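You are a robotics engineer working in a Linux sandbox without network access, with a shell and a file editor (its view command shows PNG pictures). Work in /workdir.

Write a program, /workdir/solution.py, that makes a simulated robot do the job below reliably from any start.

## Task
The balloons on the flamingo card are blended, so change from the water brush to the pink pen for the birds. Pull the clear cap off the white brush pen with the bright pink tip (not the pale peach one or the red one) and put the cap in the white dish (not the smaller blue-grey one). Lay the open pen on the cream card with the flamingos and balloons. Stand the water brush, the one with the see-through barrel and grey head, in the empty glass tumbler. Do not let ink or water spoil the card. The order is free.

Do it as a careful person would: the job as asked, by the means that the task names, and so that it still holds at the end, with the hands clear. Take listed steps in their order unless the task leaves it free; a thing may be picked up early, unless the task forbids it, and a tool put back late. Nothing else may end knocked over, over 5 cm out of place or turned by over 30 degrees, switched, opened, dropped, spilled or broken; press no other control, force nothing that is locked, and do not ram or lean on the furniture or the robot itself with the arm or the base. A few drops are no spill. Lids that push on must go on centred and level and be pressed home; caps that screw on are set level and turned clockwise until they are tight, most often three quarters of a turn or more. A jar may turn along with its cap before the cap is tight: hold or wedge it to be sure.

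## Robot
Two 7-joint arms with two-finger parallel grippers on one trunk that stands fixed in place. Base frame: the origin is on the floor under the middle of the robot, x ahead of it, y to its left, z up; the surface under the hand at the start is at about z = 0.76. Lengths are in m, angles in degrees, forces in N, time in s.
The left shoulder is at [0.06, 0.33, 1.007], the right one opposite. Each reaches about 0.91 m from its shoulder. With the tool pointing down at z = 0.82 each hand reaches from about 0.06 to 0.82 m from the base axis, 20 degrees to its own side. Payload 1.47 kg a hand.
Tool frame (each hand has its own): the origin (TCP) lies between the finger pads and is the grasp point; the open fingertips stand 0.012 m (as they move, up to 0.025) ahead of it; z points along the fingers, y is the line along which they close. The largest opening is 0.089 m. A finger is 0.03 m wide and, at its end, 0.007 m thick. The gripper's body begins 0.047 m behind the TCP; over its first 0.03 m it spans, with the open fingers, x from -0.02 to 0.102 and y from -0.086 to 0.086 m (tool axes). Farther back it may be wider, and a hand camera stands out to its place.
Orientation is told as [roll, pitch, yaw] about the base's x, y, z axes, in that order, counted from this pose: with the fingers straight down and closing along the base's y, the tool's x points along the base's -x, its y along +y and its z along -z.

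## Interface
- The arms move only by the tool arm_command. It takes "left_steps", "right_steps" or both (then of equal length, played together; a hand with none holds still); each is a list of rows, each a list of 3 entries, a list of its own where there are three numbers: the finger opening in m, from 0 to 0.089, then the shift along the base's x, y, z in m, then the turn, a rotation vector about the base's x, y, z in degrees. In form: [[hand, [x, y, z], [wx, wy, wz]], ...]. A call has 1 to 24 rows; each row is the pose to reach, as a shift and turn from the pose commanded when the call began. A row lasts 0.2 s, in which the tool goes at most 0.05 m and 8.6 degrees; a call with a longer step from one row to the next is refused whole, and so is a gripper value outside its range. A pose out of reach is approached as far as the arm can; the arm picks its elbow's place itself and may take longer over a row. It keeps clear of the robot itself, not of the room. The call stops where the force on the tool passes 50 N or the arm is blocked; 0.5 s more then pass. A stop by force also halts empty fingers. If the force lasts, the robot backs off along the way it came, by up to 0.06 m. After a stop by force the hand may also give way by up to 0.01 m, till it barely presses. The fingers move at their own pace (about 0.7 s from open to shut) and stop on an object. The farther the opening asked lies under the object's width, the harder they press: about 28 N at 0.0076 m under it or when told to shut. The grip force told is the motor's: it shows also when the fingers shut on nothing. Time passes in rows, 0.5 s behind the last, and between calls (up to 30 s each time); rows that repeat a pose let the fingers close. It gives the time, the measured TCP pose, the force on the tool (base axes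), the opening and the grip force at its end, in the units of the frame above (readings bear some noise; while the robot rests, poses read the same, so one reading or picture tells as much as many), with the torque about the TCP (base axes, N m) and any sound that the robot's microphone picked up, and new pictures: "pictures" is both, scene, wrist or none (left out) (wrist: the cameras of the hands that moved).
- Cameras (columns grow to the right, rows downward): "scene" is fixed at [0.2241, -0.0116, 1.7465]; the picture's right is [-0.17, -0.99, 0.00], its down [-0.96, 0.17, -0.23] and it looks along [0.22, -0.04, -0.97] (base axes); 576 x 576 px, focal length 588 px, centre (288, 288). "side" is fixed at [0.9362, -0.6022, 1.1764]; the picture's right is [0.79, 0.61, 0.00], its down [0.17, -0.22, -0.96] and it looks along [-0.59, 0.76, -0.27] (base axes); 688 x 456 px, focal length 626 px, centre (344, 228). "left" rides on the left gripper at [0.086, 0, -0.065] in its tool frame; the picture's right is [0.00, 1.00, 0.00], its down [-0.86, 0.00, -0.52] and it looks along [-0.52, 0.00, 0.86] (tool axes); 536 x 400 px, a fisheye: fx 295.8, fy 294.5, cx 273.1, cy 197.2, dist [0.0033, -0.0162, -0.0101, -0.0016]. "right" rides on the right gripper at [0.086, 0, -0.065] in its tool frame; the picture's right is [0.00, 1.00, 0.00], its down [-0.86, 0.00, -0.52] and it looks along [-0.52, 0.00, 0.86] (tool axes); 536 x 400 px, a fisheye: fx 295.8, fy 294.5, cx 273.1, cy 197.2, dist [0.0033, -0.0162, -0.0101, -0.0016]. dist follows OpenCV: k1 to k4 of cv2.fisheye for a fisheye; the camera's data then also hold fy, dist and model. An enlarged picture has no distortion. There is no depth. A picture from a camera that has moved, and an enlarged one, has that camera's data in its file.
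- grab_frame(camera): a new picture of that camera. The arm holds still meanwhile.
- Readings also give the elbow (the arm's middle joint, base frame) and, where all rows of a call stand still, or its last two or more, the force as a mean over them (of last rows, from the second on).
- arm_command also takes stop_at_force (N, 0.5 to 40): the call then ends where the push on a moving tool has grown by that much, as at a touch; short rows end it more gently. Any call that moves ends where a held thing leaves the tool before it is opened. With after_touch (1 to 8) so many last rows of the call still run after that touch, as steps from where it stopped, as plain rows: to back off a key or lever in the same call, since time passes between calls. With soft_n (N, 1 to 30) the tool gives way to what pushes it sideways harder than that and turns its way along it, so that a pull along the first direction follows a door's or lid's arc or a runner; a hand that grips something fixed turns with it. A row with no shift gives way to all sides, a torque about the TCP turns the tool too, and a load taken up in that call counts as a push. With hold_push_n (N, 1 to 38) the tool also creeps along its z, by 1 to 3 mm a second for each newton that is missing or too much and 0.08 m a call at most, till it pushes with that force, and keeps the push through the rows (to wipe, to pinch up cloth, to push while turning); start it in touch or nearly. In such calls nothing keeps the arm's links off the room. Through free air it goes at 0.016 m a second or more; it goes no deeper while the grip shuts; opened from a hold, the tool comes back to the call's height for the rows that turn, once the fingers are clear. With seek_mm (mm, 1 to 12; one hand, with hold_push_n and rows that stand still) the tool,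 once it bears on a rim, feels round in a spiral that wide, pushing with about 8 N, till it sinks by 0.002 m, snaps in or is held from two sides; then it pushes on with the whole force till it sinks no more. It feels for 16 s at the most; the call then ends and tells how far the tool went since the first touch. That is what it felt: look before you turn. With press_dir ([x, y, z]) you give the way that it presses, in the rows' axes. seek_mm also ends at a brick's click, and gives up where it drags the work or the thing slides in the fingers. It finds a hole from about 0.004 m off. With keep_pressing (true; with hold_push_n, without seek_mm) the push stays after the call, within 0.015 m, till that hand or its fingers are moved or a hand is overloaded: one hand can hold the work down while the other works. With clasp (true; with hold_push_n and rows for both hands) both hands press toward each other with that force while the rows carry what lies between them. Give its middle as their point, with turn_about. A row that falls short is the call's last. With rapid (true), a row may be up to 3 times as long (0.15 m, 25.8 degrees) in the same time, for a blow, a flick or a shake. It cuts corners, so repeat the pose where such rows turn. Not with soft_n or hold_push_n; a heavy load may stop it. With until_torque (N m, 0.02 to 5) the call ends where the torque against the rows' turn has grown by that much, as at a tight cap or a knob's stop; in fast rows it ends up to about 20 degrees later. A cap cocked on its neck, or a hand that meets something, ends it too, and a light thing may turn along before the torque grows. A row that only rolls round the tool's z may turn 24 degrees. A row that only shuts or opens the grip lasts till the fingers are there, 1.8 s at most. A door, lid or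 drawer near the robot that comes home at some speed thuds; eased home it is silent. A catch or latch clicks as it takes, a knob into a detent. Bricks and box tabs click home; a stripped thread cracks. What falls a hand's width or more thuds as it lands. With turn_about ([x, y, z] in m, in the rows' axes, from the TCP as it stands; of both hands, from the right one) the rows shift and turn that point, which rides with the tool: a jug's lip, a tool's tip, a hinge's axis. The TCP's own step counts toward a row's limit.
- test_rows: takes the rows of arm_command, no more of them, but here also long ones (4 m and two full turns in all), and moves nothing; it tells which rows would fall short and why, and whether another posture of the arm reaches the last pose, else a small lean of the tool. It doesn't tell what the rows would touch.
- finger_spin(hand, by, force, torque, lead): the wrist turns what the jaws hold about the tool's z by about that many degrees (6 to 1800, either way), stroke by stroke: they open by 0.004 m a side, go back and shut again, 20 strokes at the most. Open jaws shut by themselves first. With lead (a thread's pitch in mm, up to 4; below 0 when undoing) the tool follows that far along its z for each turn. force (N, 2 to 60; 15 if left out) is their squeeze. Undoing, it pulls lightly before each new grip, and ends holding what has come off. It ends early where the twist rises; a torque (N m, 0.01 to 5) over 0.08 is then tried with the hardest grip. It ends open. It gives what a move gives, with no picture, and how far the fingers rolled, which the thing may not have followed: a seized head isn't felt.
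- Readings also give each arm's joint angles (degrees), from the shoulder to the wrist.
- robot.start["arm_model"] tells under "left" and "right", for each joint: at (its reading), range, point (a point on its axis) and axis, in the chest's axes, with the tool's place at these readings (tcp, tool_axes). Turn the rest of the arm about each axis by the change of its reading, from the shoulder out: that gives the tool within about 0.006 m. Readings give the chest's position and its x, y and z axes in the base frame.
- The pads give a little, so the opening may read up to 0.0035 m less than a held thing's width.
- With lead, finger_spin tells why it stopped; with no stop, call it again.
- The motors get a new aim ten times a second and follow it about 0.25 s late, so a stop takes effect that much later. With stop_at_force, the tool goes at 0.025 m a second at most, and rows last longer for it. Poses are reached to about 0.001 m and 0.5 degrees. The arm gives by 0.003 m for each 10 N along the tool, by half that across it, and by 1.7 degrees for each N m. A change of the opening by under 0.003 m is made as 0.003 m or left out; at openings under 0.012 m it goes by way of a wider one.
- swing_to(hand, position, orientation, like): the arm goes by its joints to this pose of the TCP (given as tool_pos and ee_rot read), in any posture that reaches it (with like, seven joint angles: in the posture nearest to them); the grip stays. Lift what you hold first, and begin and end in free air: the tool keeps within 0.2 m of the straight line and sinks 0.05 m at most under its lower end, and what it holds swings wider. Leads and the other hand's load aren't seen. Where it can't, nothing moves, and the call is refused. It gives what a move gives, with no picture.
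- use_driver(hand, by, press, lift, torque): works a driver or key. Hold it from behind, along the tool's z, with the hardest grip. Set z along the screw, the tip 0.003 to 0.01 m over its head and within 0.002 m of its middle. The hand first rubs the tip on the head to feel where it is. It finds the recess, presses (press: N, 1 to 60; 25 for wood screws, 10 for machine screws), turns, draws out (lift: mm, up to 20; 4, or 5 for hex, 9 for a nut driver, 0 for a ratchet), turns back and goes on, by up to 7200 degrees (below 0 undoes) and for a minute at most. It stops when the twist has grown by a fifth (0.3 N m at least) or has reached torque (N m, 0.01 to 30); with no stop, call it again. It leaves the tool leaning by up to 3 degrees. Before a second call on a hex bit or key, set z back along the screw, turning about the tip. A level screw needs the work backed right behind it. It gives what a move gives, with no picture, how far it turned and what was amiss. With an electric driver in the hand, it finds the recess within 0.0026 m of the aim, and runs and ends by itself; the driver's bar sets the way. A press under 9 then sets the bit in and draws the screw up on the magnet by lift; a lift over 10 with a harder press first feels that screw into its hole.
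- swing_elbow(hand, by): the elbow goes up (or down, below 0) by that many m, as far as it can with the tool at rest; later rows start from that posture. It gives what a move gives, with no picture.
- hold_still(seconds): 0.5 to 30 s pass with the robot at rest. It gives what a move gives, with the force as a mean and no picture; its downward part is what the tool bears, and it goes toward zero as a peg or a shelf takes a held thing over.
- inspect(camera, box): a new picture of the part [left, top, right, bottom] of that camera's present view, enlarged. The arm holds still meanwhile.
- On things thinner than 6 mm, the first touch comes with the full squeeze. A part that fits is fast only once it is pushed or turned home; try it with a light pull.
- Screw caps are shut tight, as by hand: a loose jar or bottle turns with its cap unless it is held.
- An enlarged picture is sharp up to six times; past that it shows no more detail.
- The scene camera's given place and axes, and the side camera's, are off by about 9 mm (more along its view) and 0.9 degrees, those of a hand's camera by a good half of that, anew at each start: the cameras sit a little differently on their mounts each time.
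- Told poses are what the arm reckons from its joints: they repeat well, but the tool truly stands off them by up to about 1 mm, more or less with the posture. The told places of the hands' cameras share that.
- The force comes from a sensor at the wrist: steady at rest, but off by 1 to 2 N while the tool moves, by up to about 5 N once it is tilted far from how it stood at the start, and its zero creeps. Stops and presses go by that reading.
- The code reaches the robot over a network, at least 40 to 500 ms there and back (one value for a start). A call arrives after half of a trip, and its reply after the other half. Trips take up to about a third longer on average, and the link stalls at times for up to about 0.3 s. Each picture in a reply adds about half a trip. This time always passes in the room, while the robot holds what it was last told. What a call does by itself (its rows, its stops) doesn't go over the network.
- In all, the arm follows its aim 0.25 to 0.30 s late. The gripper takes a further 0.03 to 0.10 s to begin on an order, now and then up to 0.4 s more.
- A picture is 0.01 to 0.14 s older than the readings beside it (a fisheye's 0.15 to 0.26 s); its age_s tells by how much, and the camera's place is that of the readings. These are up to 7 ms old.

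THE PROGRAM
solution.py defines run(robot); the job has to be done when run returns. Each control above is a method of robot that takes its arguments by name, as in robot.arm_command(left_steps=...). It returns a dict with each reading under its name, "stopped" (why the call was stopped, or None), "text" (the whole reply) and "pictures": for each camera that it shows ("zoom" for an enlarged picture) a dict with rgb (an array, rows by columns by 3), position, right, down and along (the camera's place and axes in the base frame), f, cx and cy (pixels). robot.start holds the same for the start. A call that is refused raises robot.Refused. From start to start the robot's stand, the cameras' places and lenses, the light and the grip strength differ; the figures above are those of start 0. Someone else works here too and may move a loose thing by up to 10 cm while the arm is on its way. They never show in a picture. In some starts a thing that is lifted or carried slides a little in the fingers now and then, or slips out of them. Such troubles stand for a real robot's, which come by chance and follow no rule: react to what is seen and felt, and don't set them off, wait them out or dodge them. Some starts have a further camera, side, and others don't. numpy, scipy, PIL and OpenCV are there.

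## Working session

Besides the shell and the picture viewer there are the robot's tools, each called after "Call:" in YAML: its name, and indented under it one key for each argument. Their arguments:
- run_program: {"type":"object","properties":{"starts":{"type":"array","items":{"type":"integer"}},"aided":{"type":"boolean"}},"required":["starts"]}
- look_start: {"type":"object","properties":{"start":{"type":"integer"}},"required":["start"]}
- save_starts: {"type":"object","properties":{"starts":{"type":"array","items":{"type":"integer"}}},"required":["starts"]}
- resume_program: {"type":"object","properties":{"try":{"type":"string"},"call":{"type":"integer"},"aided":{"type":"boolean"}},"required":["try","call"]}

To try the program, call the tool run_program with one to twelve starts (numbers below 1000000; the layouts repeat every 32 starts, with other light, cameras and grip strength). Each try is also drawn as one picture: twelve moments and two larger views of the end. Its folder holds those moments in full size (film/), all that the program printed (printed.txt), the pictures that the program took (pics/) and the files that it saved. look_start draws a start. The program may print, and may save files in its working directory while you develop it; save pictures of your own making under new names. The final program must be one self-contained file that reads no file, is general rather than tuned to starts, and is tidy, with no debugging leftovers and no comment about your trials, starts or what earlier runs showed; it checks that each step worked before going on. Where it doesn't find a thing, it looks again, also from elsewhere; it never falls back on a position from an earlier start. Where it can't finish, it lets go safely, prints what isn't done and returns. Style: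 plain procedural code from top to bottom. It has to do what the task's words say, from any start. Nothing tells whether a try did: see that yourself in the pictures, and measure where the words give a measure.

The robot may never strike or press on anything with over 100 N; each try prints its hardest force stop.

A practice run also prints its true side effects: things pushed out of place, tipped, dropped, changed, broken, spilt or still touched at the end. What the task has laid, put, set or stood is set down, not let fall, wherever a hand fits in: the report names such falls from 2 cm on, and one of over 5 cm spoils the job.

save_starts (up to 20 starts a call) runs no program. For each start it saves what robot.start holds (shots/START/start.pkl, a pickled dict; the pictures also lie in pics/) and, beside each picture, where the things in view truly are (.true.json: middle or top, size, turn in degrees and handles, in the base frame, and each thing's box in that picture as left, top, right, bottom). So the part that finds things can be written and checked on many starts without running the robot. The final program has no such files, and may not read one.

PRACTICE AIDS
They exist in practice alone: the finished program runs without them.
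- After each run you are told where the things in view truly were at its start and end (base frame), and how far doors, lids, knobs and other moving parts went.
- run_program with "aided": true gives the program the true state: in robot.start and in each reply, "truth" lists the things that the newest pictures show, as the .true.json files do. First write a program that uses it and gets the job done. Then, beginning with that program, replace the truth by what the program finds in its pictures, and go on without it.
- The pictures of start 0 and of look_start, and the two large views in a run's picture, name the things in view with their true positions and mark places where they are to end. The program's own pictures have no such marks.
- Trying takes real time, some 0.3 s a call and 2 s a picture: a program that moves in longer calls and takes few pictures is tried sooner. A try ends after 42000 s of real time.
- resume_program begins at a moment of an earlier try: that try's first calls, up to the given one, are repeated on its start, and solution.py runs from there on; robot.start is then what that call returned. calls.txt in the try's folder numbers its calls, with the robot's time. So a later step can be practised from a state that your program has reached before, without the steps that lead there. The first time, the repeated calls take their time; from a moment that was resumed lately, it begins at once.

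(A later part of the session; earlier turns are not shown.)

```bash
cd /workdir && cat dev/p0_head.py dev/p1_see.py
```

```text
"""Stand the water brush in the tumbler, uncap the pink pen, lay it on the flamingo card and put its cap in the dish."""
import cv2
import numpy as np
from scipy.spatial.transform import Rotation

# The robot. MOUNT and FINGERTIP are in the tool frame.
SIDE = {"left": 1, "right": -1}
SHOULDER = {hand: np.array([0.06, 0.33 * side, 1.007]) for hand, side in SIDE.items()}
TOOL_DOWN = np.diag([-1.0, 1.0, -1.0])
MOUNT = np.array([0.086, 0.0, -0.065])
MOUNT_AXES = np.array([[0.0, 1.0, 0.0], [-0.856, 0.0, -0.517], [-0.517, 0.0, 0.856]]).T
FINGERTIP = np.array([0.012, 0.0508, 0.013])
WIDE_OPEN = 0.089
UP = np.array([0.0, 0.0, 1.0])

# The things. Places along the pen count from its middle toward its tip.
TABLE = 0.76
MAT = TABLE + 0.005
WOOD_TINT = np.array([0.11, 0.0, -0.21])
PEN_RADIUS, PEN_CONE, PEN_CAP, PEN_GRIP = 0.005, 0.038, 0.056, -0.015
CARD_HALF = (0.0565, 0.041)
DISH_RADIUS, DISH_RIM, DISH_FLOOR = 0.05, 0.031, 0.007
TUMBLER_RADIUS, TUMBLER_RIM, TUMBLER_FLOOR = 0.0385, 0.091, 0.012
BRUSH_LENGTH, BRUSH_GRIP = 0.145, 0.103
WIDTH = {"pen": 0.01, "cap": 0.012, "brush": 0.0145}

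# How they are handled.
WORK_MIDDLE, WORK_RADIUS = np.array([0.55, 0.0, TABLE]), 0.45
VIEWPOINTS = ([(0.62, 0.27, 1.04, 0), (0.50, 0.13, 1.02, 2), (0.42, 0.26, 1.04, 16)],
              [(0.58, 0.17, 1.08, 0), (0.46, 0.19, 1.08, 4), (0.40, 0.21, 1.06, 22)])
CLEAR_HEIGHT, CARRY_HEIGHT = TABLE + 0.24, TABLE + 0.058
PULL_HEADING, PEN_TILT, CAP_TILT, PEN_DEPTH = -155, 20, 25, 0.0115
CAP_IN_HAND, BRUSH_IN_HAND = np.array([-0.002, 0.0, 0.008]), np.array([0.0, 0.0, 0.012])


# ---------------------------------------------------------------- geometry

def wrap(angle):
    return (angle + 180) % 360 - 180


def level(heading):
    """The level unit vector with this heading."""
    return np.array([np.cos(np.radians(heading)), np.sin(np.radians(heading)), 0.0])


def bearing(vector):
    return float(np.degrees(np.arctan2(vector[1], vector[0])))


def at_height(point, z):
    return np.array([point[0], point[1], z])


def apart(a, b):
    """The level distance between two points."""
    return float(np.hypot(a[0] - b[0], a[1] - b[1]))


def ramp(value, zero, one):
    return np.clip((value - zero) / (one - zero), 0, 1)


def within(value, low, high):
    return (value >= low) & (value <= high)


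# ---------------------------------------------------------------- pictures

def pixels(lens, local):
    """Where points given in a hand camera's own axes appear in its fisheye picture."""
    x, y, z = np.moveaxis(np.asarray(local, np.float32), -1, 0)
    radius = np.hypot(x, y) + 1e-9
    angle = np.minimum(np.arctan2(radius, z), 1.3)
    scale = angle * (1 + sum(k * angle ** (2 * i + 2) for i, k in enumerate(lens["dist"]))) / radius
    return np.stack([lens["cx"] + lens["f"] * scale * x, lens["cy"] + lens["fy"] * scale * y], -1).astype(np.float32)


def mount_shift(pictures):
    """How far a hand camera sits off its told place (camera axes), from where its wide open fingertips appear."""
    brightest = np.max([picture["rgb"].max(axis=2) for picture in pictures], axis=0).astype(np.float32)
    dark = ramp(brightest / np.median(brightest), 0.7, 0.35)
    lens = pictures[0]
    matrix = np.array([[lens["f"], 0, lens["cx"]], [0, lens["fy"], lens["cy"]], [0, 0, 1]])
    outline = cv2.fillPoly(np.zeros((41, 61), np.float32), [np.array([[22, 14], [38, 14], [49, 40], [15, 40]])], 1)
    normal, target = np.zeros((3, 3)), np.zeros(3)
    for side in (1, -1):
        tip = (FINGERTIP * [1, side, 1] - MOUNT) @ MOUNT_AXES
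        left, top = np.round(pixels(lens, tip) - [30 + 42, 14 + 36]).astype(int)
        misfit = cv2.matchTemplate(dark[top:top + 113, left:left + 145], outline[:, ::side].copy(), cv2.TM_SQDIFF)
        pixel = np.add(cv2.minMaxLoc(misfit)[2], [left + 30.0, top + 14.0])
        ray = np.append(cv2.fisheye.undistortPoints(pixel.reshape(1, 1, 2), matrix, np.array(lens["dist"])), 1)
        across = np.eye(3) - np.outer(ray, ray) / (ray @ ray)
        normal += across
        target += across @ tip
    return np.linalg.solve(normal, target)


def make_view(hand, picture, shift, opening):
    """A hand camera's picture as redness, blueness and lightness judged against the wood, with the fingers masked."""
    rgb = np.log(picture["rgb"].astype(np.float32) + 5)
    r, g, b = np.moveaxis(rgb, -1, 0)
    woody = within(r - g, 0, 0.33) & (b - g < -0.1) & (g > np.median(g))
    r, g, b = np.moveaxis(rgb - np.median(rgb[woody if woody.any() else g > 0], axis=0) + WOOD_TINT, -1, 0)
    rows, columns = np.indices(g.shape)
    clear = (np.hypot(columns - picture["cx"], rows - picture["cy"]) < 0.95 * picture["f"]).astype(np.float32)
    inner, outer = (opening / 2 - 0.002 if opening > 0.015 else 0), opening / 2 + 0.014
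    tip = np.interp(opening, [0.04, WIDE_OPEN], [0.026, 0.014])
    finger = np.array([[0.014, inner, tip], [0.014, outer, tip], [-0.015, inner, tip], [-0.015, inner, -0.045],
                       [0.014, outer + 0.02, -0.045]])
    link = np.array([[0.014, inner + 0.006, tip - 0.04], [0.014, 0.09, -0.04], [0.014, 0.09, -0.06], [0, inner, -0.06]])
    for corners in (finger, link, finger * [1, -1, 1], link * [1, -1, 1]):
        outline = pixels(picture, (corners - MOUNT) @ MOUNT_AXES - shift).astype(np.int32)
        cv2.fillConvexPoly(clear, cv2.convexHull(outline), 0)
    clear[-45:] = 0
    axes = np.array([picture["right"], picture["down"], picture["along"]]).T
    return {"hand": hand, "lens": picture, "axes": axes, "place": picture["position"] + axes @ shift,
            "layers": np.dstack([r - g, b - g, g, clear]).astype(np.float32)}


def sample(view, points):
    """Redness, blueness, lightness and visibility of a grid of points."""
    where = pixels(view["lens"], (points - view["place"]) @ view["axes"])
    return np.moveaxis(cv2.remap(view["layers"], where, None, cv2.INTER_LINEAR), -1, 0)


def grid(centre, radius, step, plane=np.eye(3)):
    """A square grid of points in the plane spanned by the first two rows of plane."""
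    ticks = np.arange(-round(radius / step), round(radius / step) + 1) * step
    return centre + ticks[:, None, None] * plane[0] + ticks[None, :, None] * plane[1]


def haze(blue, light):
    """Higher where clear plastic makes the wood greyer or the mat lighter."""
    return 0.3 * light + np.minimum(blue, 0)


def without_specks(image, width):
    """The image with every bright spot or line that is narrower than width (pixels) taken out."""
    disc = cv2.getStructuringElement(cv2.MORPH_ELLIPSE, (2 * round(width / 2) + 1,) * 2)
    return cv2.morphologyEx(image, cv2.MORPH_OPEN, disc)


def chart(views, points, step):
    """Maps of how a flat grid of points looks, each point taken mostly from the nearest camera that sees it."""
    total, weights = 0, 0
    for view in views:
        layers = sample(view, points)
        weight = (layers[3] > 0.99) / np.linalg.norm(points - view["place"], axis=-1) ** 10
        total, weights = total + layers[:3] * weight, weights + weight
    red, blue, light = (total / np.maximum(weights, 1e-9)).astype(np.float32)
    pale, hazy = blue + light, without_specks(haze(blue, light), 0.006 / step)
    return {"seen": (weights > 0).astype(np.float32),
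            "pale": pale,
            "film": ramp(hazy - without_specks(hazy, 0.022 / step), 0.015, 0.08),
            "dark": ramp(light, -0.3, -0.8),
            "white": ramp(blue, -0.15, -0.08) * ramp(light, -0.7, -0.35) * ramp(abs(red), 0.16, 0.08),
            "pink": ramp(red, 0.08, 0.22) * ramp(blue, -0.02, 0.05) * ramp(light, -1.3, -0.9),
            "gaudy": ramp(red - without_specks(red, 0.016 / step), 0.03, 0.13) * ramp(light, -1.2, -0.8),
            "shade": ramp(-without_specks(-pale, 0.02 / step) - pale, 0.01, 0.07),
            "line": ramp(pale - without_specks(pale, 0.008 / step), 0.02, 0.12)}


# ---------------------------------------------------------------- what the things look like
# A shape lists its marks as (map, where it is high, where it is low, a clear difference);
# a runs along the thing and b across it.

def pen_tip_shape(a, b):
    a, core = a - PEN_CONE, abs(b) < 0.003
    return [("pink", core & within(a, 0.001, 0.018), within(abs(b), 0.006, 0.011) & within(a, 0, 0.02), 0.5),
            ("pink", core & within(a, 0, 0.008), core & within(a, -0.008, 0), 0.5)]


def pen_shape(a, b):
    along = within(a, -0.064, 0.03)
    barrel = along & (abs(b) < 0.0035)
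    flanks = [("pale", barrel, along & within(side * b, 0.005, 0.009), 0.2) for side in (1, -1)]
    return pen_tip_shape(a, b) + flanks + [("white", barrel & (a < -0.02), None, 0.6)]


def cap_shape(a, b):
    along, core = abs(a) < 0.023, abs(b) < 0.005
    flanks = [("film", along & core & (end * a >= 0), along & (end * a >= 0) & within(side * b, 0.007, 0.013), 0.55)
              for side in (1, -1) for end in (1, -1)]
    ends = [("film", core & within(end * a, 0.01, 0.023), core & within(end * a, 0.026, 0.038), 0.55) for end in (1, -1)]
    return flanks + ends + [("dark", None, np.hypot(a, b) < 0.02, 0.5)]


def cap_on_white_shape(a, b):
    halves = (within(a, -0.02, 0), within(a, 0, 0.02))
    return [("shade", half & (abs(b) < 0.007), half & within(side * b, 0.009, 0.014), 0.3)
            for side in (1, -1) for half in halves]


def lying_brush_shape(a, b):
    a, core = a + BRUSH_LENGTH / 2, abs(b) < 0.005
    halves = (within(a, 0.003, 0.04), within(a, 0.04, 0.08))
    flanks = [("film", half & core, half & within(side * b, 0.008, 0.014), 0.45) for side in (1, -1) for half in halves]
    foot = ("film", core & within(a, 0.001, 0.012), core & within(a, -0.014, -0.002), 0.45)
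    head = ("dark", (abs(b) < 0.003) & within(a, 0.095, 0.125), None, 0.5)
    tip = ("pale", (abs(b) < 0.0018) & within(a, 0.131, 0.14), (abs(b) < 0.0018) & within(a, 0.118, 0.13), 0.4)
    return flanks + [foot, head, tip]


def card_shape(a, b):
    inset_a, inset_b = CARD_HALF[0] - abs(a), CARD_HALF[1] - abs(b)
    edges = [("white", within(inset, 0, 0.009) & half & (other > 0), within(inset, -0.009, 0) & half & (other > 0), 0.5)
             for inset, other, halves in ((inset_a, inset_b, (a > 0, a < 0)), (inset_b, inset_a, (b > 0, b < 0)))
             for half in halves]
    return edges + [("gaudy", (inset_a > 0.008) & (inset_b > 0.006), None, 0.03)] * 2


def sectors(a, b, count):
    index = np.floor(np.arctan2(b, a) / (2 * np.pi) * count) % count
    return [index == k for k in range(count)]


def dish_shape(a, b):
    out = np.hypot(a, b) - DISH_RADIUS
    return [("white", part & within(out, -0.006, 0), part & within(out, 0, 0.006), 0.5) for part in sectors(a, b, 10)]


def tumbler_shape(a, b):
    out = np.hypot(a, b) - TUMBLER_RADIUS
    rim = [("line", part & (abs(out) < 0.0017), part & within(abs(out), 0.003, 0.007), 0.25) for part in sectors(a, b, 6)]
    return rim + [("white", None, out < -0.005, 0.7)] * 2


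# ---------------------------------------------------------------- finding things

def best_fit(views, shape, centre, radius, headings, step, plane):
    """The score (0 to 1), place and heading at which a flat shape fits best."""
    points = grid(centre, radius + 0.085, step, plane)
    maps = chart(views, points, step)
    offsets = grid(np.zeros(3), 0.085, step)
    allowed = np.linalg.norm(points - centre, axis=-1) <= radius
    best = (-1.0, centre, 0.0)
    for heading in headings:
        marks = shape(offsets @ level(heading), offsets @ level(heading + 90))
        score = allowed.astype(np.float32)
        for name, high, low, clear in marks:
            difference, visible = float(high is None), 1.0
            for sign, region in ((1, high), (-1, low)):
                if region is not None:
                    kernel = region.astype(np.float32) / region.sum()
                    share = cv2.filter2D(maps["seen"], -1, kernel)
                    difference += sign * cv2.filter2D(maps[name] * maps["seen"], -1, kernel) / np.maximum(share, 0.1)
                    visible = np.minimum(visible, ramp(share, 0.15, 0.5))
            score *= visible * np.tanh(np.maximum(difference / clear, 0.01)) + (1 - visible) * 0.25
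        peak = np.unravel_index(score.argmax(), score.shape)
        if score[peak] ** (1 / len(marks)) > best[0]:
            best = (float(score[peak] ** (1 / len(marks))), points[peak], float(heading))
    return best


def fit(views, shape, centre, radius, headings=(0,), plane=np.eye(3)):
    """Fit a flat shape coarsely within radius of centre, then finely."""
    _, place, heading = best_fit(views, shape, centre, radius, headings, 0.0025, plane)
    headings = heading + np.arange(-5, 6) if len(headings) > 1 else headings
    return best_fit(views, shape, place, 0.006, headings, 0.001, plane)


def find_pen(views, near, radius):
    return fit(views, pen_shape, at_height(near, TABLE + 0.007), radius, range(0, 360, 6))


def find_cap(views, near, radius):
    return fit(views, cap_shape, at_height(near, TABLE + 0.007), radius, range(0, 180, 10))


def find_lying_brush(views, near, radius):
    return fit(views, lying_brush_shape, at_height(near, TABLE + 0.009), radius, range(0, 360, 6))


def find_card(views, near, radius):
    return fit(views, card_shape, at_height(near, MAT), radius, range(0, 180, 9))


def find_dish(views, near, radius):
    return fit(views, dish_shape, at_height(near, TABLE + DISH_RIM), radius)


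def find_tumbler(views, near, radius):
    return fit(views, tumbler_shape, at_height(near, TABLE + TUMBLER_RIM), radius)


def brush_evidence(view, feet, axis):
    """For each foot point: how much the view shows a hazy barrel with a dark head and pale bristles rising from it
    along axis (a log score), and whether it can see that place."""
    aside = np.cross(feet - view["place"], axis)
    aside /= np.linalg.norm(aside, axis=-1, keepdims=True) + 1e-9
    away = np.cross(axis, aside)
    strips = [np.mean([sample(view, feet + offset * aside + rise * axis) for rise in np.arange(0.005, 0.075, 0.01)], 0)
              for offset in (-0.0105, -0.004, 0.004, 0.0105)]
    foot, before = sample(view, feet - 0.002 * away), sample(view, feet - 0.011 * away)
    head, cone, root, tip = (sample(view, feet + rise * axis) for rise in (0.112, 0.126, 0.133, 0.137))
    hazes = [haze(layers[1], layers[2]) for layers in strips + [foot, before]]
    marks = [(hazes[1] - hazes[0]) / 0.11, (hazes[2] - hazes[3]) / 0.11, 0.3 + (hazes[4] - hazes[5]) / 0.2,
             (0.1 - (strips[1][2] + strips[2][2]) / 2) / 0.25, (-0.2 - head[2]) / 0.5,
             0.3 + (tip[2] - head[2]) / 0.8, 0.6 + (root[2] - cone[2]) / 0.8]
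    return np.log(np.tanh(np.maximum(marks, 0.03))).mean(axis=0), np.min([foot[3], head[3], tip[3]], axis=0)


def find_standing_brush(views, near, radius, floor=MAT, axis=UP):
    """The best foot point that the cameras of all the hands agree on; far views may be a few millimetres off."""
    place = at_height(near, floor)
    hands = {view["hand"] for view in views}
    for reach, step in ((radius, 0.003), (0.012, 0.001)):
        feet = grid(place, reach, step)
        score = 1.0
        for hand in hands:
            total, weights = 0.05 * np.log(0.3), 0.05
            for view in (view for view in views if view["hand"] == hand):
                evidence, visible = brush_evidence(view, feet, axis)
                slack = 2 * max(round(0.02 * (view["place"][2] - floor - 0.2) / step), 0) + 1
                evidence = cv2.dilate(cv2.GaussianBlur(evidence, (0, 0), 0.001 / step), np.ones((slack, slack)))
                total, weights = total + visible * evidence, weights + visible
            score = score * np.exp(total / weights / len(hands))
        score = cv2.GaussianBlur(score, (0, 0), 0.001 / step)
        place = feet[np.unravel_index(score.argmax(), score.shape)]
    return float(score.max()), place, 0.0


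def brush_in_tumbler_score(views, tumbler):
    """How well the views show the brush in the tumbler, upright or leaning on its rim."""
    floor = TABLE + TUMBLER_FLOOR
    scores = [find_standing_brush(views, tumbler, 0.021, floor)[0]]
    for heading in range(0, 360, 12):
        for slope in (0.25, 0.37, 0.5, 0.65):
            foot = tumbler + (TUMBLER_RADIUS - 0.008 - slope * (TUMBLER_RIM - TUMBLER_FLOOR)) * level(heading)
            axis = (UP + slope * level(heading)) / np.hypot(1, slope)
            scores.append(find_standing_brush(views, foot, 0.012, floor, axis)[0])
    return max(scores)


FINDERS = {"pen": (find_pen, 0.85), "cap": (find_cap, 0.8), "card": (find_card, 0.64), "dish": (find_dish, 0.48),
           "tumbler": (find_tumbler, 0.76), "standing brush": (find_standing_brush, 0.72),
           "lying brush": (find_lying_brush, 0.75)}
```

```bash
cd /workdir && cat dev/p2_move.py dev/trace.py
```

```text
# ---------------------------------------------------------------- moving the hands
# A hand's attitude is (heading, tilt, roll): the heading of its camera's side, how far the fingers point
# that way instead of down, and the turn about that heading.

def tool_axes(attitude):
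    heading, tilt, roll = attitude
    return Rotation.from_euler("ZXY", [heading, roll, -tilt], degrees=True).as_matrix() @ np.diag([1.0, -1.0, -1.0])


def place_of(bot, hand):
    return np.array(bot["now"][hand + "_tool_pos"])


def attitude_of(bot, hand):
    turn = Rotation.from_euler("xyz", bot["now"][hand + "_ee_rot"], degrees=True).as_matrix()
    heading, roll, pitch = Rotation.from_matrix(turn @ np.diag([-1.0, -1.0, 1.0])).as_euler("ZXY", degrees=True)
    return np.array([heading, -pitch, roll])


def outward(hand, place):
    """The heading from the hand's shoulder to a place."""
    return bearing(place - SHOULDER[hand])


def facing_out(hand, place, heading):
    """Of a heading and its opposite, the one that points away from the shoulder."""
    return heading if abs(wrap(heading - outward(hand, place))) <= 90 else heading + 180


def finger_drop(tilt):
    """How far the lowest corner of nearly shut fingers lies under the TCP."""
    return 0.025 * np.cos(np.radians(tilt)) + 0.017 * abs(np.sin(np.radians(tilt)))


def take_reply(bot, reply):
    """Keep the readings, follow the things in the hands and notice when one is gone."""
    bot["now"] = reply
    for hand, thing in bot["load"].items():
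        if thing:
            bot["places"][thing] = (place_of(bot, hand), attitude_of(bot, hand)[0])
            if reply[hand + "_opening"] < 0.004:
                bot["load"][hand] = None


def move(bot, hand, place, attitude=None, pace=0.03, touch=None):
    """Go straight to a pose, turning the way the wrist can. With touch (N), stop at a contact and return True."""
    start, begin = place_of(bot, hand), attitude_of(bot, hand)
    end = begin.copy() if attitude is None else np.array(attitude, float)
    wound = outward(hand, start) + SIDE[hand] * bot["now"][hand + "_joint angles"][6]
    begin[0] = wound + wrap(begin[0] - wound)
    about = begin[0] if abs(wrap(end[0] - begin[0])) < 15 else outward(hand, place)
    end[0] = about + wrap(end[0] - about)
    count = int(max(np.linalg.norm(place - start) / pace, np.abs(end - begin).sum() / 8)) + 1
    poses = [(start + share * (place - start), tool_axes(begin + share * (end - begin)))
             for share in np.minimum(np.arange(count + 2) / count, 1)]
    load = bot["load"][hand]
    for first in range(0, count + 1, 24):
        origin, axes = poses[first]
        rows = [[bot["grip"][hand], (to - origin).tolist(), Rotation.from_matrix(turn @ axes.T).as_rotvec(True).tolist()]
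                for to, turn in poses[first + 1:first + 25]]
        options = {"stop_at_force": touch} if touch else {}
        take_reply(bot, bot["robot"].arm_command(**{hand + "_steps": rows}, **options))
        if bot["load"][hand] != load:
            raise RuntimeError(f"the {load} slipped out of the {hand} hand")
        if bot["now"]["stopped"]:
            if touch:
                return True
            raise RuntimeError(f"the {hand} arm was stopped")
    off = Rotation.from_matrix(tool_axes(attitude_of(bot, hand)) @ tool_axes(end).T).magnitude()
    if np.linalg.norm(place_of(bot, hand) - place) > 0.008 or off > 0.08:
        raise RuntimeError(f"the {hand} hand fell short of a pose")
    return False


def lift(bot, hand, z):
    if place_of(bot, hand)[2] < z - 0.003:
        move(bot, hand, at_height(place_of(bot, hand), z), pace=0.02)


def swing(bot, hand, place, attitude):
    """Go to a pose high over the table, arriving with the elbow up."""
    lift(bot, hand, CLEAR_HEIGHT)
    out = outward(hand, place)
    posture = [-SIDE[hand] * out, 15, 0, 100, 0, 70, float(SIDE[hand] * wrap(attitude[0] - out))]
    orientation = Rotation.from_matrix(tool_axes(attitude) @ TOOL_DOWN).as_euler("xyz", degrees=True)
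    try:
        take_reply(bot, bot["robot"].swing_to(hand=hand, position=place.tolist(), orientation=orientation.tolist(),
                                              like=posture))
    except bot["robot"].Refused:
        move(bot, hand, place, attitude)
    if bot["now"]["stopped"]:
        raise RuntimeError(f"the {hand} arm was stopped")


def stand_aside(bot, hand):
    """Take a hand up and out to its own side."""
    rest = np.array([0.45, 0.55 * SIDE[hand], 1.05])
    if np.linalg.norm(place_of(bot, hand) - rest) > 0.02:
        turn = wrap(attitude_of(bot, hand)[0] - outward(hand, place_of(bot, hand)))
        swing(bot, hand, rest, (outward(hand, rest) + np.clip(turn, -140, 140), 0, 0))


def set_grip(bot, hand, opening):
    if abs(bot["grip"][hand] - opening) > 1e-6:
        bot["grip"][hand], bot["load"][hand] = opening, None
        take_reply(bot, bot["robot"].arm_command(**{hand + "_steps": [[opening, [0, 0, 0], [0, 0, 0]]] * 3}))


def grasp(bot, hand, thing):
    """Shut the fingers and check by their opening that the thing is between them."""
    before = bot["grip"][hand]
    set_grip(bot, hand, 0.0)
    if abs(bot["now"][hand + "_opening"] - WIDTH[thing]) > 0.0035:
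        set_grip(bot, hand, before)
        raise RuntimeError(f"the fingers did not close on the {thing}")
    bot["load"][hand] = thing


# ---------------------------------------------------------------- looking

def take_picture(bot, hand):
    """Pictures lag behind the readings, so the arm rests first."""
    take_reply(bot, bot["robot"].hold_still(seconds=0.5))
    return bot["robot"].grab_frame(camera=hand)["pictures"][hand]


def look(bot, hand):
    picture = take_picture(bot, hand)
    return [make_view(hand, picture, bot["shift"][hand], bot["now"][hand + "_opening"])]


def survey(bot):
    """View the table from above with each empty hand; every second survey is made from other places."""
    bot["surveys"] += 1
    views = []
    for hand in (hand for hand in SIDE if not bot["load"][hand]):
        lift(bot, hand, CLEAR_HEIGHT)
        set_grip(bot, hand, WIDE_OPEN)
        pictures = []
        for x, y, z, tilt in VIEWPOINTS[bot["surveys"] % 2]:
            swing(bot, hand, np.array([x, y * SIDE[hand], z]), (-SIDE[hand] * (150 + 100 * (0.33 - y)), tilt, 0))
            pictures.append(take_picture(bot, hand))
        if hand not in bot["shift"]:
            bot["shift"][hand] = mount_shift(pictures)
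        views += [make_view(hand, picture, bot["shift"][hand], WIDE_OPEN) for picture in pictures]
    return views


def spot(bot, views, thing, near=WORK_MIDDLE, radius=WORK_RADIUS):
    """Find a thing in the views and keep its place and heading; False if they do not show it."""
    finder, enough = FINDERS[thing]
    score, place, heading = finder(views, near, radius) if views else (0, None, None)
    if score >= enough:
        bot["places"][thing] = (place, heading)
    return score >= enough


def locate(bot, thing):
    """The thing's place and heading as last seen; it is searched for if it has been lost."""
    if thing not in bot["places"] and not any(spot(bot, survey(bot), thing) for _ in range(2)):
        raise RuntimeError(f"the {thing} was not found")
    return bot["places"][thing]


def home_in(bot, hand, thing, pose_over, radius=0.13):
    """Bring the hand to pose_over(place, heading) of a thing and look, until the thing is where it was expected."""
    for _ in range(4):
        place, heading = bot["places"][thing]
        move(bot, hand, *pose_over(place, heading), pace=0.02)
        if not spot(bot, look(bot, hand), thing, place, radius):
            del bot["places"][thing]
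            raise RuntimeError(f"the {thing} is no longer where it was seen")
        if apart(place, bot["places"][thing][0]) < 0.012:
            return bot["places"][thing]
    raise RuntimeError(f"the {thing} does not stay in one place")




# ---- DEV TRACE
import pickle as _pk, time as _tm
np.set_printoptions(suppress=True, precision=3, linewidth=200)
_L=open('log.txt','w',buffering=1); _B={}; _V=[]; _T=[]
def _log(*a): print(_B['b']['now']['t'] if _B else '',*a,file=_L)
def _wrap(name,after):
    f=globals()[name]
    def g(*a,**k):
        if a and isinstance(a[0],dict) and 'robot' in a[0]: _B['b']=a[0]
        try: r=f(*a,**k)
        except Exception as e: _log('!!',name,e,(_B['b']['now']['stopped'] or '')[:90]); raise
        after(r,*a,**k); return r
    g.__name__=name; globals()[name]=g
def _mv(r,b,h,p,att=None,**k): _log(' ',h,place_of(b,h),attitude_of(b,h).round(0),'T' if r else '','e',round(np.linalg.norm(place_of(b,h)-p)*1000,1),np.round(b['now'][h+'_joint angles']).astype(int),b['now'][h+'_opening'],b['now'].get('heard') or '')
_wrap('move',_mv); _wrap('swing',_mv)
_wrap('grasp',lambda r,b,h,t:_log('grasp',t,b['now'][h+'_opening'],b['now'][h+'_finger_force'],b['now'][h+'_contact_force']))
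_wrap('pull_apart',lambda r,b,a,d:_log('pull',d,round(r,1),b['now'].get('heard'),b['now']['stopped'],b['load']))
_wrap('mount_shift',lambda r,p:_log('shift',r*1000))
_wrap('fit',lambda r,v,s,*a,**k:_log('fit',s.__name__,len(v),round(r[0],2),r[1],r[2]))
_wrap('brush_in_tumbler_score',lambda r,*a:_log('fit in_tumbler 1',round(r,2)))
def _at(r,b,s,*a):
    _log('==',s.__name__,r)
    if r: _T.append(r)
_wrap('attempt',_at)
_fs=find_standing_brush
def _fs2(v,*a): r=_fs(v,*a); _log('fit standing',len(v),round(r[0],2),r[1]); return r
FINDERS['standing brush']=(_fs2,FINDERS['standing brush'][1])
_wrap('make_view',lambda r,*a:_V.append((_B['b']['now']['t'],*a)))
_run=run
def run(robot):
    try: _run(robot)
    finally:
        _pk.dump(_V,open('views.pkl','wb'))
        if _T: print(_T)
```

```bash
cd /workdir && cat dev/p3_job.py
```

```text
# ---------------------------------------------------------------- the job

def pick_up_lying(bot, hand, thing, along, attitude_for, seen_as=None):
    """Pinch a thing that lies on the table, at this distance from its middle along its heading."""
    def pose_over(place, heading):
        return at_height(place + along * level(heading), TABLE + 0.12), attitude_for(place, heading)

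    over, attitude = pose_over(*locate(bot, seen_as or thing))
    swing(bot, hand, at_height(over, CLEAR_HEIGHT), attitude)
    set_grip(bot, hand, 0.045)
    over, attitude = pose_over(*home_in(bot, hand, seen_as or thing, pose_over))
    set_grip(bot, hand, WIDTH[thing] + 0.016)
    bottom = TABLE + finger_drop(attitude[1])
    move(bot, hand, at_height(over, bottom + 0.04), attitude, pace=0.02)
    move(bot, hand, at_height(over, bottom - 0.008), attitude, pace=0.003, touch=3)
    if place_of(bot, hand)[2] > bottom + 0.011:
        raise RuntimeError(f"something keeps the fingers from the {thing}")
    move(bot, hand, place_of(bot, hand) + 0.001 * UP, attitude)
    grasp(bot, hand, thing)
    move(bot, hand, at_height(over, CARRY_HEIGHT), attitude, pace=0.01)


def brush_attitude(place):
    """The right hand's attitude for holding the upright brush by its head, with the camera seeing the barrel."""
    return outward("right", place) + 145, -20, 0


def pick_up_standing_brush(bot):
    def pose_over(place, _):
        return at_height(place, MAT + BRUSH_LENGTH + 0.05), brush_attitude(place)

    set_grip(bot, "right", 0.05)
    foot, _ = home_in(bot, "right", "standing brush", pose_over, radius=0.03)
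    attitude = brush_attitude(foot)
    grip = foot + BRUSH_GRIP * UP - tool_axes(attitude) @ BRUSH_IN_HAND
    move(bot, "right", grip + 0.075 * UP, attitude, pace=0.02)
    move(bot, "right", grip, attitude, pace=0.02)
    grasp(bot, "right", "brush")
    move(bot, "right", grip + (TUMBLER_RIM + 0.016) * UP, attitude, pace=0.02)


def raise_fallen_brush(bot):
    """Take the lying brush by its head and tip the hand till the brush hangs upright."""
    stand_aside(bot, "left")
    pick_up_lying(bot, "right", "brush", BRUSH_GRIP - BRUSH_LENGTH / 2, lambda _, heading: (heading, 0, 0), "lying brush")
    lift(bot, "right", CLEAR_HEIGHT)
    tumbler, _ = bot["places"]["tumbler"]
    heading = outward("right", tumbler) + 60
    move(bot, "right", place_of(bot, "right"), (heading, 0, 0))
    move(bot, "right", place_of(bot, "right"), (heading, 85, 0))


def stand_brush_in_tumbler(bot):
    fallen = False
    if bot["load"]["right"] != "brush":
        for _ in range(2):
            views = survey(bot)
            for thing in ("tumbler", "dish", "card", "pen"):
                spot(bot, views, thing)
            if "brush" in bot["places"] and brush_is_in_tumbler(bot):
                return
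            locate(bot, "tumbler")
            if spot(bot, views, "standing brush"):
                pick_up_standing_brush(bot)
                break
            if spot(bot, views, "lying brush"):
                raise_fallen_brush(bot)
                break
        else:
            raise RuntimeError("the water brush was not found")
    attitude = attitude_of(bot, "right")
    floor = TABLE + TUMBLER_FLOOR + BRUSH_GRIP - (tool_axes(attitude) @ BRUSH_IN_HAND)[2]

    def pose_over(place, _):
        return at_height(place - tool_axes(attitude) @ BRUSH_IN_HAND, floor + TUMBLER_RIM + 0.009), attitude

    tumbler = locate(bot, "tumbler")
    if attitude[1] < 45:
        tumbler = home_in(bot, "right", "tumbler", pose_over)
    over, _ = pose_over(*tumbler)
    move(bot, "right", over, attitude, pace=0.02)
    touched = move(bot, "right", at_height(over, floor + 0.015), attitude, pace=0.005, touch=4)
    if not touched:
        move(bot, "right", at_height(over, floor - 0.012), attitude, pace=0.002, touch=3)
    if place_of(bot, "right")[2] > floor + 0.04:
        move(bot, "right", over, attitude, pace=0.01)
        del bot["places"]["tumbler"]
        raise RuntimeError("the water brush did not go into the tumbler")
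    set_grip(bot, "right", 0.03)
    move(bot, "right", over, attitude, pace=0.02)
    if not brush_is_in_tumbler(bot):
        raise RuntimeError("the water brush is not seen in the tumbler")


def brush_is_in_tumbler(bot):
    """Look into the tumbler, from a second side if need be."""
    tumbler, _ = locate(bot, "tumbler")
    for turn in (0, -60):
        over, attitude = at_height(tumbler, CLEAR_HEIGHT), np.add(brush_attitude(tumbler), (turn, 0, 0))
        swing(bot, "right", over, attitude)
        views = look(bot, "right")
        if spot(bot, views, "tumbler", tumbler, 0.13) and brush_in_tumbler_score(views, bot["places"]["tumbler"][0]) > 0.58:
            return True
    return False


def pull_apart(bot, axis, distance):
    """Move the hands apart along axis and return how hard the right one is then held back."""
    shares = np.minimum(np.arange(1, 9) / 6, 1)
    rows = {hand + "_steps": [[0.0, (-side * share * distance / 2 * axis).tolist(), [0, 0, 0]] for share in shares]
            for hand, side in SIDE.items()}
    take_reply(bot, bot["robot"].arm_command(**rows))
    return -np.dot(bot["now"]["right_contact_force"], axis)


def pull_cap_off(bot):
    """Over the bare table between tumbler and dish, the left hand holds the barrel and the right one pulls the cap."""
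    tumbler, dish = locate(bot, "tumbler")[0], locate(bot, "dish")[0]
    if bot["load"]["left"] != "pen":
        locate(bot, "pen")
    swing(bot, "right", at_height(tumbler + [0, -0.06, 0], 1.04), (PULL_HEADING + 180, 0, 0))
    set_grip(bot, "right", 0.035)
    if bot["load"]["left"] != "pen":
        pick_up_lying(bot, "left", "pen", PEN_GRIP, lambda _, heading: (heading, PEN_TILT, 0))

    # The hands lean away from each other, both about the pen's axis and along it.
    axis = level(PULL_HEADING)
    left, right = (PULL_HEADING, PEN_TILT, 30), (PULL_HEADING + 180, CAP_TILT, 30)
    left_in, right_in = (tool_axes((heading, 0, roll))[:, 2] for heading, _, roll in (left, right))
    hold = at_height(tumbler + 0.62 * (dish - tumbler) - [0.02, 0, 0], CARRY_HEIGHT)
    move(bot, "left", hold, left, pace=0.02)
    middle = hold + 0.02 * left_in - PEN_GRIP * axis
    grip = middle + PEN_CAP * axis - tool_axes(right) @ CAP_IN_HAND
    move(bot, "right", grip - 0.2 * right_in + 0.06 * axis, (right[0], 10, 30))
    move(bot, "right", grip - 0.12 * right_in + 0.05 * axis, right)
    move(bot, "right", grip - 0.04 * right_in, right)

    plane = np.array([axis, left_in])
    score, seen, turn = fit(look(bot, "right"), pen_tip_shape, middle, 0.035, range(-18, 19, 6), plane)
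    if score < 0.75 or bot["load"]["left"] != "pen":
        raise RuntimeError("the pen's pink tip is not seen in the left hand")
    shift = seen + PEN_CONE * (level(turn)[:2] @ plane - axis) - middle
    move(bot, "right", grip + shift - 0.03 * right_in, right)
    move(bot, "right", grip + shift, right, pace=0.01)
    grasp(bot, "right", "cap")

    # Fingertips alone would slide on the barrel, so the left hand takes it deeper before the pull.
    set_grip(bot, "left", 0.024)
    move(bot, "left", middle + shift + PEN_GRIP * axis - PEN_DEPTH * left_in, left, pace=0.005)
    grasp(bot, "left", "pen")

    slack = -np.dot(bot["now"]["right_contact_force"], axis)
    for distance in (0.03, 0.008, 0.008):
        if pull_apart(bot, axis, distance) - slack < 4:
            break
    else:
        set_grip(bot, "right", 0.035)
        raise RuntimeError("the cap held and the fingers slid")
    if not all(bot["load"].values()) and not bot["now"].get("heard"):
        raise RuntimeError("the fingers slid off before the cap came loose")
    pull_apart(bot, axis, 0.04)


def lay_pen_on_card(bot):
    if bot["load"]["left"] == "pen":
        if apart(place_of(bot, "left"), place_of(bot, "right")) < 0.2:
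            move(bot, "left", at_height(place_of(bot, "left") + [0.08, -0.015, 0], CARRY_HEIGHT),
                 (PULL_HEADING + 10, PEN_TILT, 0), pace=0.02)
    elif bot["load"]["right"]:
        raise RuntimeError("the pen is not in the hand")
    else:
        bot["places"].pop("pen", None)
        locate(bot, "pen")
        locate(bot, "card")
        stand_aside(bot, "right")
        pick_up_lying(bot, "left", "pen", 0, lambda place, heading: (facing_out("left", place, heading), PEN_TILT, 0))

    def pose_over(place, heading, ahead=-PEN_GRIP):
        heading = facing_out("left", place, heading)
        return at_height(place - ahead * level(heading), CARRY_HEIGHT), (heading, PEN_TILT, 0)

    card, _ = locate(bot, "card")
    here = place_of(bot, "left")
    move(bot, "left", here, (outward("left", card), PEN_TILT, 0))
    card, heading = home_in(bot, "left", "card", pose_over)
    over, attitude = pose_over(card, heading)
    move(bot, "left", over, attitude)

    # The fingers stop just short of the card: a touch would drag it.
    move(bot, "left", at_height(over, MAT + finger_drop(PEN_TILT) + 0.0025), attitude, pace=0.004, touch=2.5)
    set_grip(bot, "left", 0.017)
    move(bot, "left", at_height(over, TABLE + 0.11), attitude, pace=0.01)
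    if not spot(bot, look(bot, "left"), "pen", card, 0.035):
        raise RuntimeError("the pen is not seen on the card")


def reach_tilt(hand, place):
    """The outward tilt that a hand needs to reach down at a place."""
    return float(np.interp(apart(place, SHOULDER[hand]), [0.66, 0.76, 0.84], [0, 20, 38]))


def cap_is_in_dish(bot, hand):
    dish, _ = bot["places"]["dish"]
    views = look(bot, hand)
    return fit(views, cap_on_white_shape, at_height(dish, TABLE + DISH_FLOOR + 0.005), 0.025, range(0, 180, 10))[0] > 0.92


def put_cap_in_dish(bot):
    hand = "right" if bot["load"]["right"] == "cap" else "left"
    if bot["load"][hand] is None:
        lost, _ = bot["places"].get("cap", (WORK_MIDDLE, 0))
        stand_aside(bot, "right")
        if not any(spot(bot, survey(bot), "cap", lost, radius) for radius in (0.2, WORK_RADIUS)):
            dish, _ = locate(bot, "dish")
            swing(bot, hand, at_height(dish, CLEAR_HEIGHT), (outward(hand, dish) - 120, CAP_TILT, 0))
            move(bot, hand, at_height(dish, TABLE + 0.13))
            if cap_is_in_dish(bot, hand):
                return
            raise RuntimeError("the cap was not found")
        stand_aside(bot, "right")
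        pick_up_lying(bot, hand, "cap", 0, lambda place, heading: (facing_out(hand, place, heading), 0, 0))
    elif bot["load"][hand] != "cap":
        raise RuntimeError("no hand is free for the cap")
    dish, _ = locate(bot, "dish")
    stand_aside(bot, "left" if hand == "right" else "right")
    attitude = (outward(hand, dish), CAP_TILT if hand == "right" else 0, 0)
    floor = TABLE + DISH_FLOOR + finger_drop(attitude[1])

    def pose_over(place, _):
        return at_height(place, floor + 0.038), attitude

    here = place_of(bot, hand)
    move(bot, hand, at_height(here + 0.25 * (dish - here), floor + 0.038), attitude, pace=0.02)
    over, _ = pose_over(*home_in(bot, hand, "dish", pose_over))
    move(bot, hand, over, attitude)
    move(bot, hand, at_height(over, floor - 0.006), attitude, pace=0.003, touch=3)
    if place_of(bot, hand)[2] > floor + 0.016:
        move(bot, hand, over, attitude, pace=0.01)
        del bot["places"]["dish"]
        raise RuntimeError("the fingers did not reach the bottom of the dish")
    set_grip(bot, hand, 0.02)
    move(bot, hand, at_height(over, TABLE + 0.12), attitude, pace=0.015)
    move(bot, hand, at_height(over, TABLE + 0.12), (attitude[0], CAP_TILT, 0))
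    if not cap_is_in_dish(bot, hand):
        raise RuntimeError("the cap is not seen in the dish")


def back_off(bot):
    """After a step went wrong, take the empty hands up out of the way."""
    for hand in ("right", "left"):
        if not bot["load"][hand] and place_of(bot, hand)[2] < CLEAR_HEIGHT - 0.01:
            heading, tilt, roll = attitude_of(bot, hand)
            if abs(roll) > 10:
                move(bot, hand, place_of(bot, hand) - 0.1 * tool_axes((heading, tilt, roll))[:, 2], pace=0.02)
            lift(bot, hand, CLEAR_HEIGHT)


def let_go(bot, hand):
    """Set down whatever the hand still holds, and take it out of the way."""
    if bot["load"][hand]:
        heading, tilt, _ = attitude_of(bot, hand)
        move(bot, hand, place_of(bot, hand), (heading, tilt if abs(tilt) < 45 else 0, 0))
        move(bot, hand, at_height(place_of(bot, hand), TABLE + 0.02), pace=0.005, touch=3)
        set_grip(bot, hand, 0.03)
    stand_aside(bot, hand)


def attempt(bot, step, *arguments):
    """Run a step; return None if it worked, else what went wrong."""
    try:
        return step(bot, *arguments)
    except (RuntimeError, bot["robot"].Refused) as trouble:
        return str(trouble)


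def run(robot):
    bot = {"robot": robot, "now": robot.start, "grip": dict.fromkeys(SIDE, WIDE_OPEN), "load": dict.fromkeys(SIDE),
           "shift": {}, "places": {}, "surveys": 0}
    undone = dict.fromkeys((stand_brush_in_tumbler, pull_cap_off, lay_pen_on_card, put_cap_in_dish), "the cap is still on")
    for step in [stand_brush_in_tumbler] * 4 + [pull_cap_off] * 4 + [lay_pen_on_card, put_cap_in_dish] * 4:
        ready = step in (stand_brush_in_tumbler, pull_cap_off) or pull_cap_off not in undone
        if step in undone and ready:
            undone[step] = attempt(bot, step)
            if undone[step] is None:
                del undone[step]
            else:
                attempt(bot, back_off)
    for hand in ("right", "left"):
        attempt(bot, let_go, hand)
    for step, reason in undone.items():
        print(f"Not done: {step.__name__.replace('_', ' ')} ({reason}).")
```

```bash
cd /workdir && ls runs/017_start0 runs/017_start0/film && cut -c1-150 runs/017_start0/log.txt
```

```text
runs/017_start0:
calls.txt
film
film.png
log.txt
pics
printed.txt
solution.py
views.pkl

runs/017_start0/film:
00_0s.png
01_12s.png
02_42s.png
03_60s.png
04_73s.png
05_86s.png
06_97s.png
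07_110s.png
08_123s.png
09_151s.png
10_169s.png
11_178s.png
2.3   left [0.581 0.17  1.079] [-166.   -0.   -0.]  e 0.9 [   7   14   13   81   -3   85 -147] 0.0888 
5.4   left [0.46  0.19  1.081] [-164.    4.   -0.]  e 0.7 [  28   -8   -9  106    1   85 -145] 0.0888 
8.2   left [0.4   0.21  1.059] [-162.   22.    0.]  e 0.6 [  38   -8  -24  109    8   97 -148] 0.0888 
9.4 shift [-3.801 -1.897 -3.492]
12.0   right [ 0.58 -0.17  1.08] [166.  -0.  -0.]  e 0.3 [   6   14   14   81   -3   85 -147] 0.0888 
15.7   right [ 0.461 -0.19   1.08 ] [164.   4.   0.]  e 0.7 [  26   -8   -7  106    1   85 -145] 0.0888 
18.4   right [ 0.4   -0.21   1.059] [162.  22.   0.]  e 0.9 [  38   -8  -24  109    8   97 -148] 0.0888 
19.6 shift [ 1.62   0.622 -0.994]
19.6 fit tumbler_shape 6 0.96 [ 0.474 -0.141  0.851] 0.0
19.6 fit dish_shape 6 0.94 [0.478 0.258 0.791] 0.0
19.6 fit card_shape 6 0.93 [0.722 0.048 0.765] 7.0
19.6 fit pen_shape 6 0.96 [0.386 0.091 0.767] 169.0
19.6 fit standing 6 0.88 [ 0.617 -0.057  0.765]
46.1   right [ 0.617 -0.058  0.959] [171. -20.   0.]  e 1.1 [  44   19  -17  100  -10   46 -136] 0.05 
47.3 fit standing 1 0.82 [ 0.615 -0.055  0.765]
48.8   right [ 0.611 -0.054  0.955] [171. -20.  -0.]  e 0.8 [  45   18  -16  102  -10   45 -135] 0.05 
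50.5   right [ 0.611 -0.055  0.878] [172. -20.   0.]  e 1.0 [  46   24  -18  107   -9   34 -135] 0.05 
52.2 grasp brush 0.0144 28.0 [-0.1, -0.5, 0.2]
54.3   right [ 0.61  -0.054  0.987] [172. -20.   0.]  e 0.8 [  45   17  -17   99  -10   50 -137] 0.0144 
57.1   right [ 0.47  -0.14   0.986] [172. -20.   0.]  e 0.6 [  49  -16  -18  134  -24   47 -126] 0.0144 
58.3 fit tumbler_shape 1 0.91 [ 0.475 -0.141  0.851] 0.0
59.9   right [ 0.47  -0.14   0.987] [171. -20.   0.]  e 0.7 [  49  -16  -18  134  -24   48 -126] 0.0144 
64.5   right [ 0.47 -0.14  0.9 ] [172. -20.   0.]  e 0.8 [  47   -7  -19  142  -27   32 -122] 0.0144 
67.4   right [ 0.471 -0.14   0.886] [172. -20.   0.] T e 11.4 [  47   -5  -19  142  -28   29 -121] 0.0144 
71.0   right [ 0.47  -0.139  0.986] [172. -20.   0.]  e 1.1 [  48  -15  -17  134  -24   47 -127] 0.0296 
72.2   right [ 0.47  -0.139  1.   ] [172. -20.   0.]  e 0.5 [  48  -16  -17  132  -23   50 -128] 0.0296 
73.1   right [ 0.475 -0.14   1.   ] [170. -20.   0.]  e 0.6 [  48  -15  -17  131  -23   50 -126] 0.0296 
74.4 fit tumbler_shape 1 0.96 [ 0.475 -0.141  0.851] 0.0
74.4 fit in_tumbler 1 0.69
74.4 == stand_brush_in_tumbler None
78.7   right [ 0.475 -0.201  1.04 ] [25. -0.  0.]  e 0.7 [ 17  -9   0 114   0  74  -8] 0.0296 
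81.7   left [0.401 0.088 1.   ] [169.  20.  -0.]  e 0.4 [  15    5   17  105    6   90 -160] 0.0888 
85.8   left [0.401 0.089 0.88 ] [169.  20.  -0.]  e 0.4 [  16   11   17  117    4   71 -160] 0.0452 
87.0 fit pen_shape 1 0.97 [0.385 0.093 0.767] 169.0
93.3   left [0.399 0.09  0.829] [169.  20.   0.]  e 0.4 [  16   16   17  120    3   63 -160] 0.0264 
97.2   left [0.399 0.09  0.789] [169.  20.   0.] T e 7.8 [  16   20   17  122    2   57 -160] 0.0264 
98.3   left [0.399 0.091 0.79 ] [169.  20.  -0.]  e 0.5 [  16   20   17  122    2   57 -160] 0.0264 
100.0 grasp pen 0.01 27.9 [0.0, -0.2, 0.4]
101.6   left [0.399 0.09  0.818] [169.  20.   0.]  e 0.7 [  15   17   17  121    3   62 -160] 0.01 
104.3   left [0.457 0.107 0.818] [-155.   20.   30.]  e 0.6 [ -33   19   51  135   37   36 -175] 0.01 
106.6   right [ 0.384 -0.054  0.981] [25. 10. 30.]  e 0.6 [ 27 -17   1 138  38  52 -16] 0.0344 
108.3   right [ 0.376 -0.013  0.911] [25. 25. 30.]  e 0.7 [ 38 -13   6 150  68  20 -35] 0.0344 
110.0   right [0.406 0.045 0.842] [25. 25. 30.]  e 0.9 [ 41  10   8 135  94  13 -59] 0.0344 
111.2 fit pen_tip_shape 1 0.96 [0.445 0.09  0.802] 6.0
113.1   right [0.402 0.047 0.832] [25. 25. 30.]  e 1.0 [ 42  11   8 135  96  12 -62] 0.0344 
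114.9   right [0.396 0.061 0.805] [25. 25. 30.]  e 1.0 [ 43  17   8 131 107  11 -72] 0.0344 
116.4 grasp cap 0.0124 27.8 [0.5, -0.4, -0.5]
119.5   left [0.457 0.1   0.808] [-155.   20.   30.]  e 0.6 [ -35   23   54  135   34   33 -173] 0.024 
121.0 grasp pen 0.01 27.9 [-0.4, 1.4, 0.7]
123.3 pull 0.03 0.4 pop None {'left': 'pen', 'right': 'cap'}
125.7 pull 0.04 0.3 None None {'left': 'pen', 'right': 'cap'}
125.7 == pull_cap_off None
127.8   left [0.57  0.1   0.818] [-145.   20.    0.]  e 1.0 [  -9   41   35   92   -6   64 -120] 0.01 
131.9   left [0.569 0.1   0.818] [-23.  20.  -0.]  e 0.9 [ 26  20  -2 127   1  13   1] 0.01 
134.5   left [0.706 0.045 0.818] [ 7. 20.  0.]  e 1.1 [ 38  46 -16  83   0  36  36] 0.01 
135.7 fit card_shape 1 0.76 [0.72  0.053 0.765] 8.0
138.8   left [0.706 0.051 0.818] [ 8. 20.  0.]  e 0.6 [ 38  46 -17  84   0  36  36] 0.01 
140.9   left [0.705 0.052 0.796] [ 8. 20.  0.]  e 0.5 [ 38  48 -16  84   0  33  37] 0.01 
145.0   left [0.706 0.052 0.87 ] [ 8. 20.  0.]  e 0.5 [ 38  41 -17  82  -1  42  36] 0.0168 
146.2 fit pen_shape 1 0.94 [0.718 0.054 0.767] 9.0
146.2 == lay_pen_on_card None
150.9   left [0.705 0.052 1.   ] [ 8. 20.  0.]  e 1.0 [ 38  35 -17  69  -1  60  34] 0.0168 
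153.2   left [0.449 0.55  1.05 ] [61.  0.  0.]  e 1.1 [-28  -6  -2 110   0  76  32] 0.0168 
155.7   right [0.393 0.099 0.835] [54. 25.  0.]  e 0.6 [ 68  15 -13 133  24   7 -22] 0.0124 
158.5   right [0.476 0.258 0.835] [54. 25.  0.]  e 1.1 [ 68  44 -16  87  20  26 -12] 0.012 
159.7 fit dish_shape 1 0.61 [0.475 0.262 0.791] 0.0
161.4   right [0.476 0.261 0.834] [55. 25.  0.]  e 0.9 [ 67  44 -15  86  20  27 -13] 0.012 
165.3   right [0.475 0.262 0.796] [54. 25.  0.] T e 5.2 [ 66  48 -14  86  21  23 -13] 0.012 
168.9   right [0.475 0.262 0.88 ] [54. 25.  0.]  e 0.4 [ 68  40 -16  86  18  32 -10] 0.0204 
170.1   right [0.475 0.262 0.88 ] [55. 25.  0.]  e 0.5 [ 67  40 -16  86  18  31 -11] 0.0204 
171.3 fit cap_on_white_shape 1 0.99 [0.475 0.267 0.772] 57.0
171.3 == put_cap_in_dish None
174.9   right [0.476 0.261 1.   ] [55. 25.  0.]  e 0.6 [ 68  33 -18  76  13  47  -7] 0.0204 
177.9   right [ 0.45 -0.55  1.05] [-29.  -0.   0.]  e 0.3 [-28  -6  -2 110   0  76   0] 0.0204 
177.9 == let_go None
177.9 == let_go None
```

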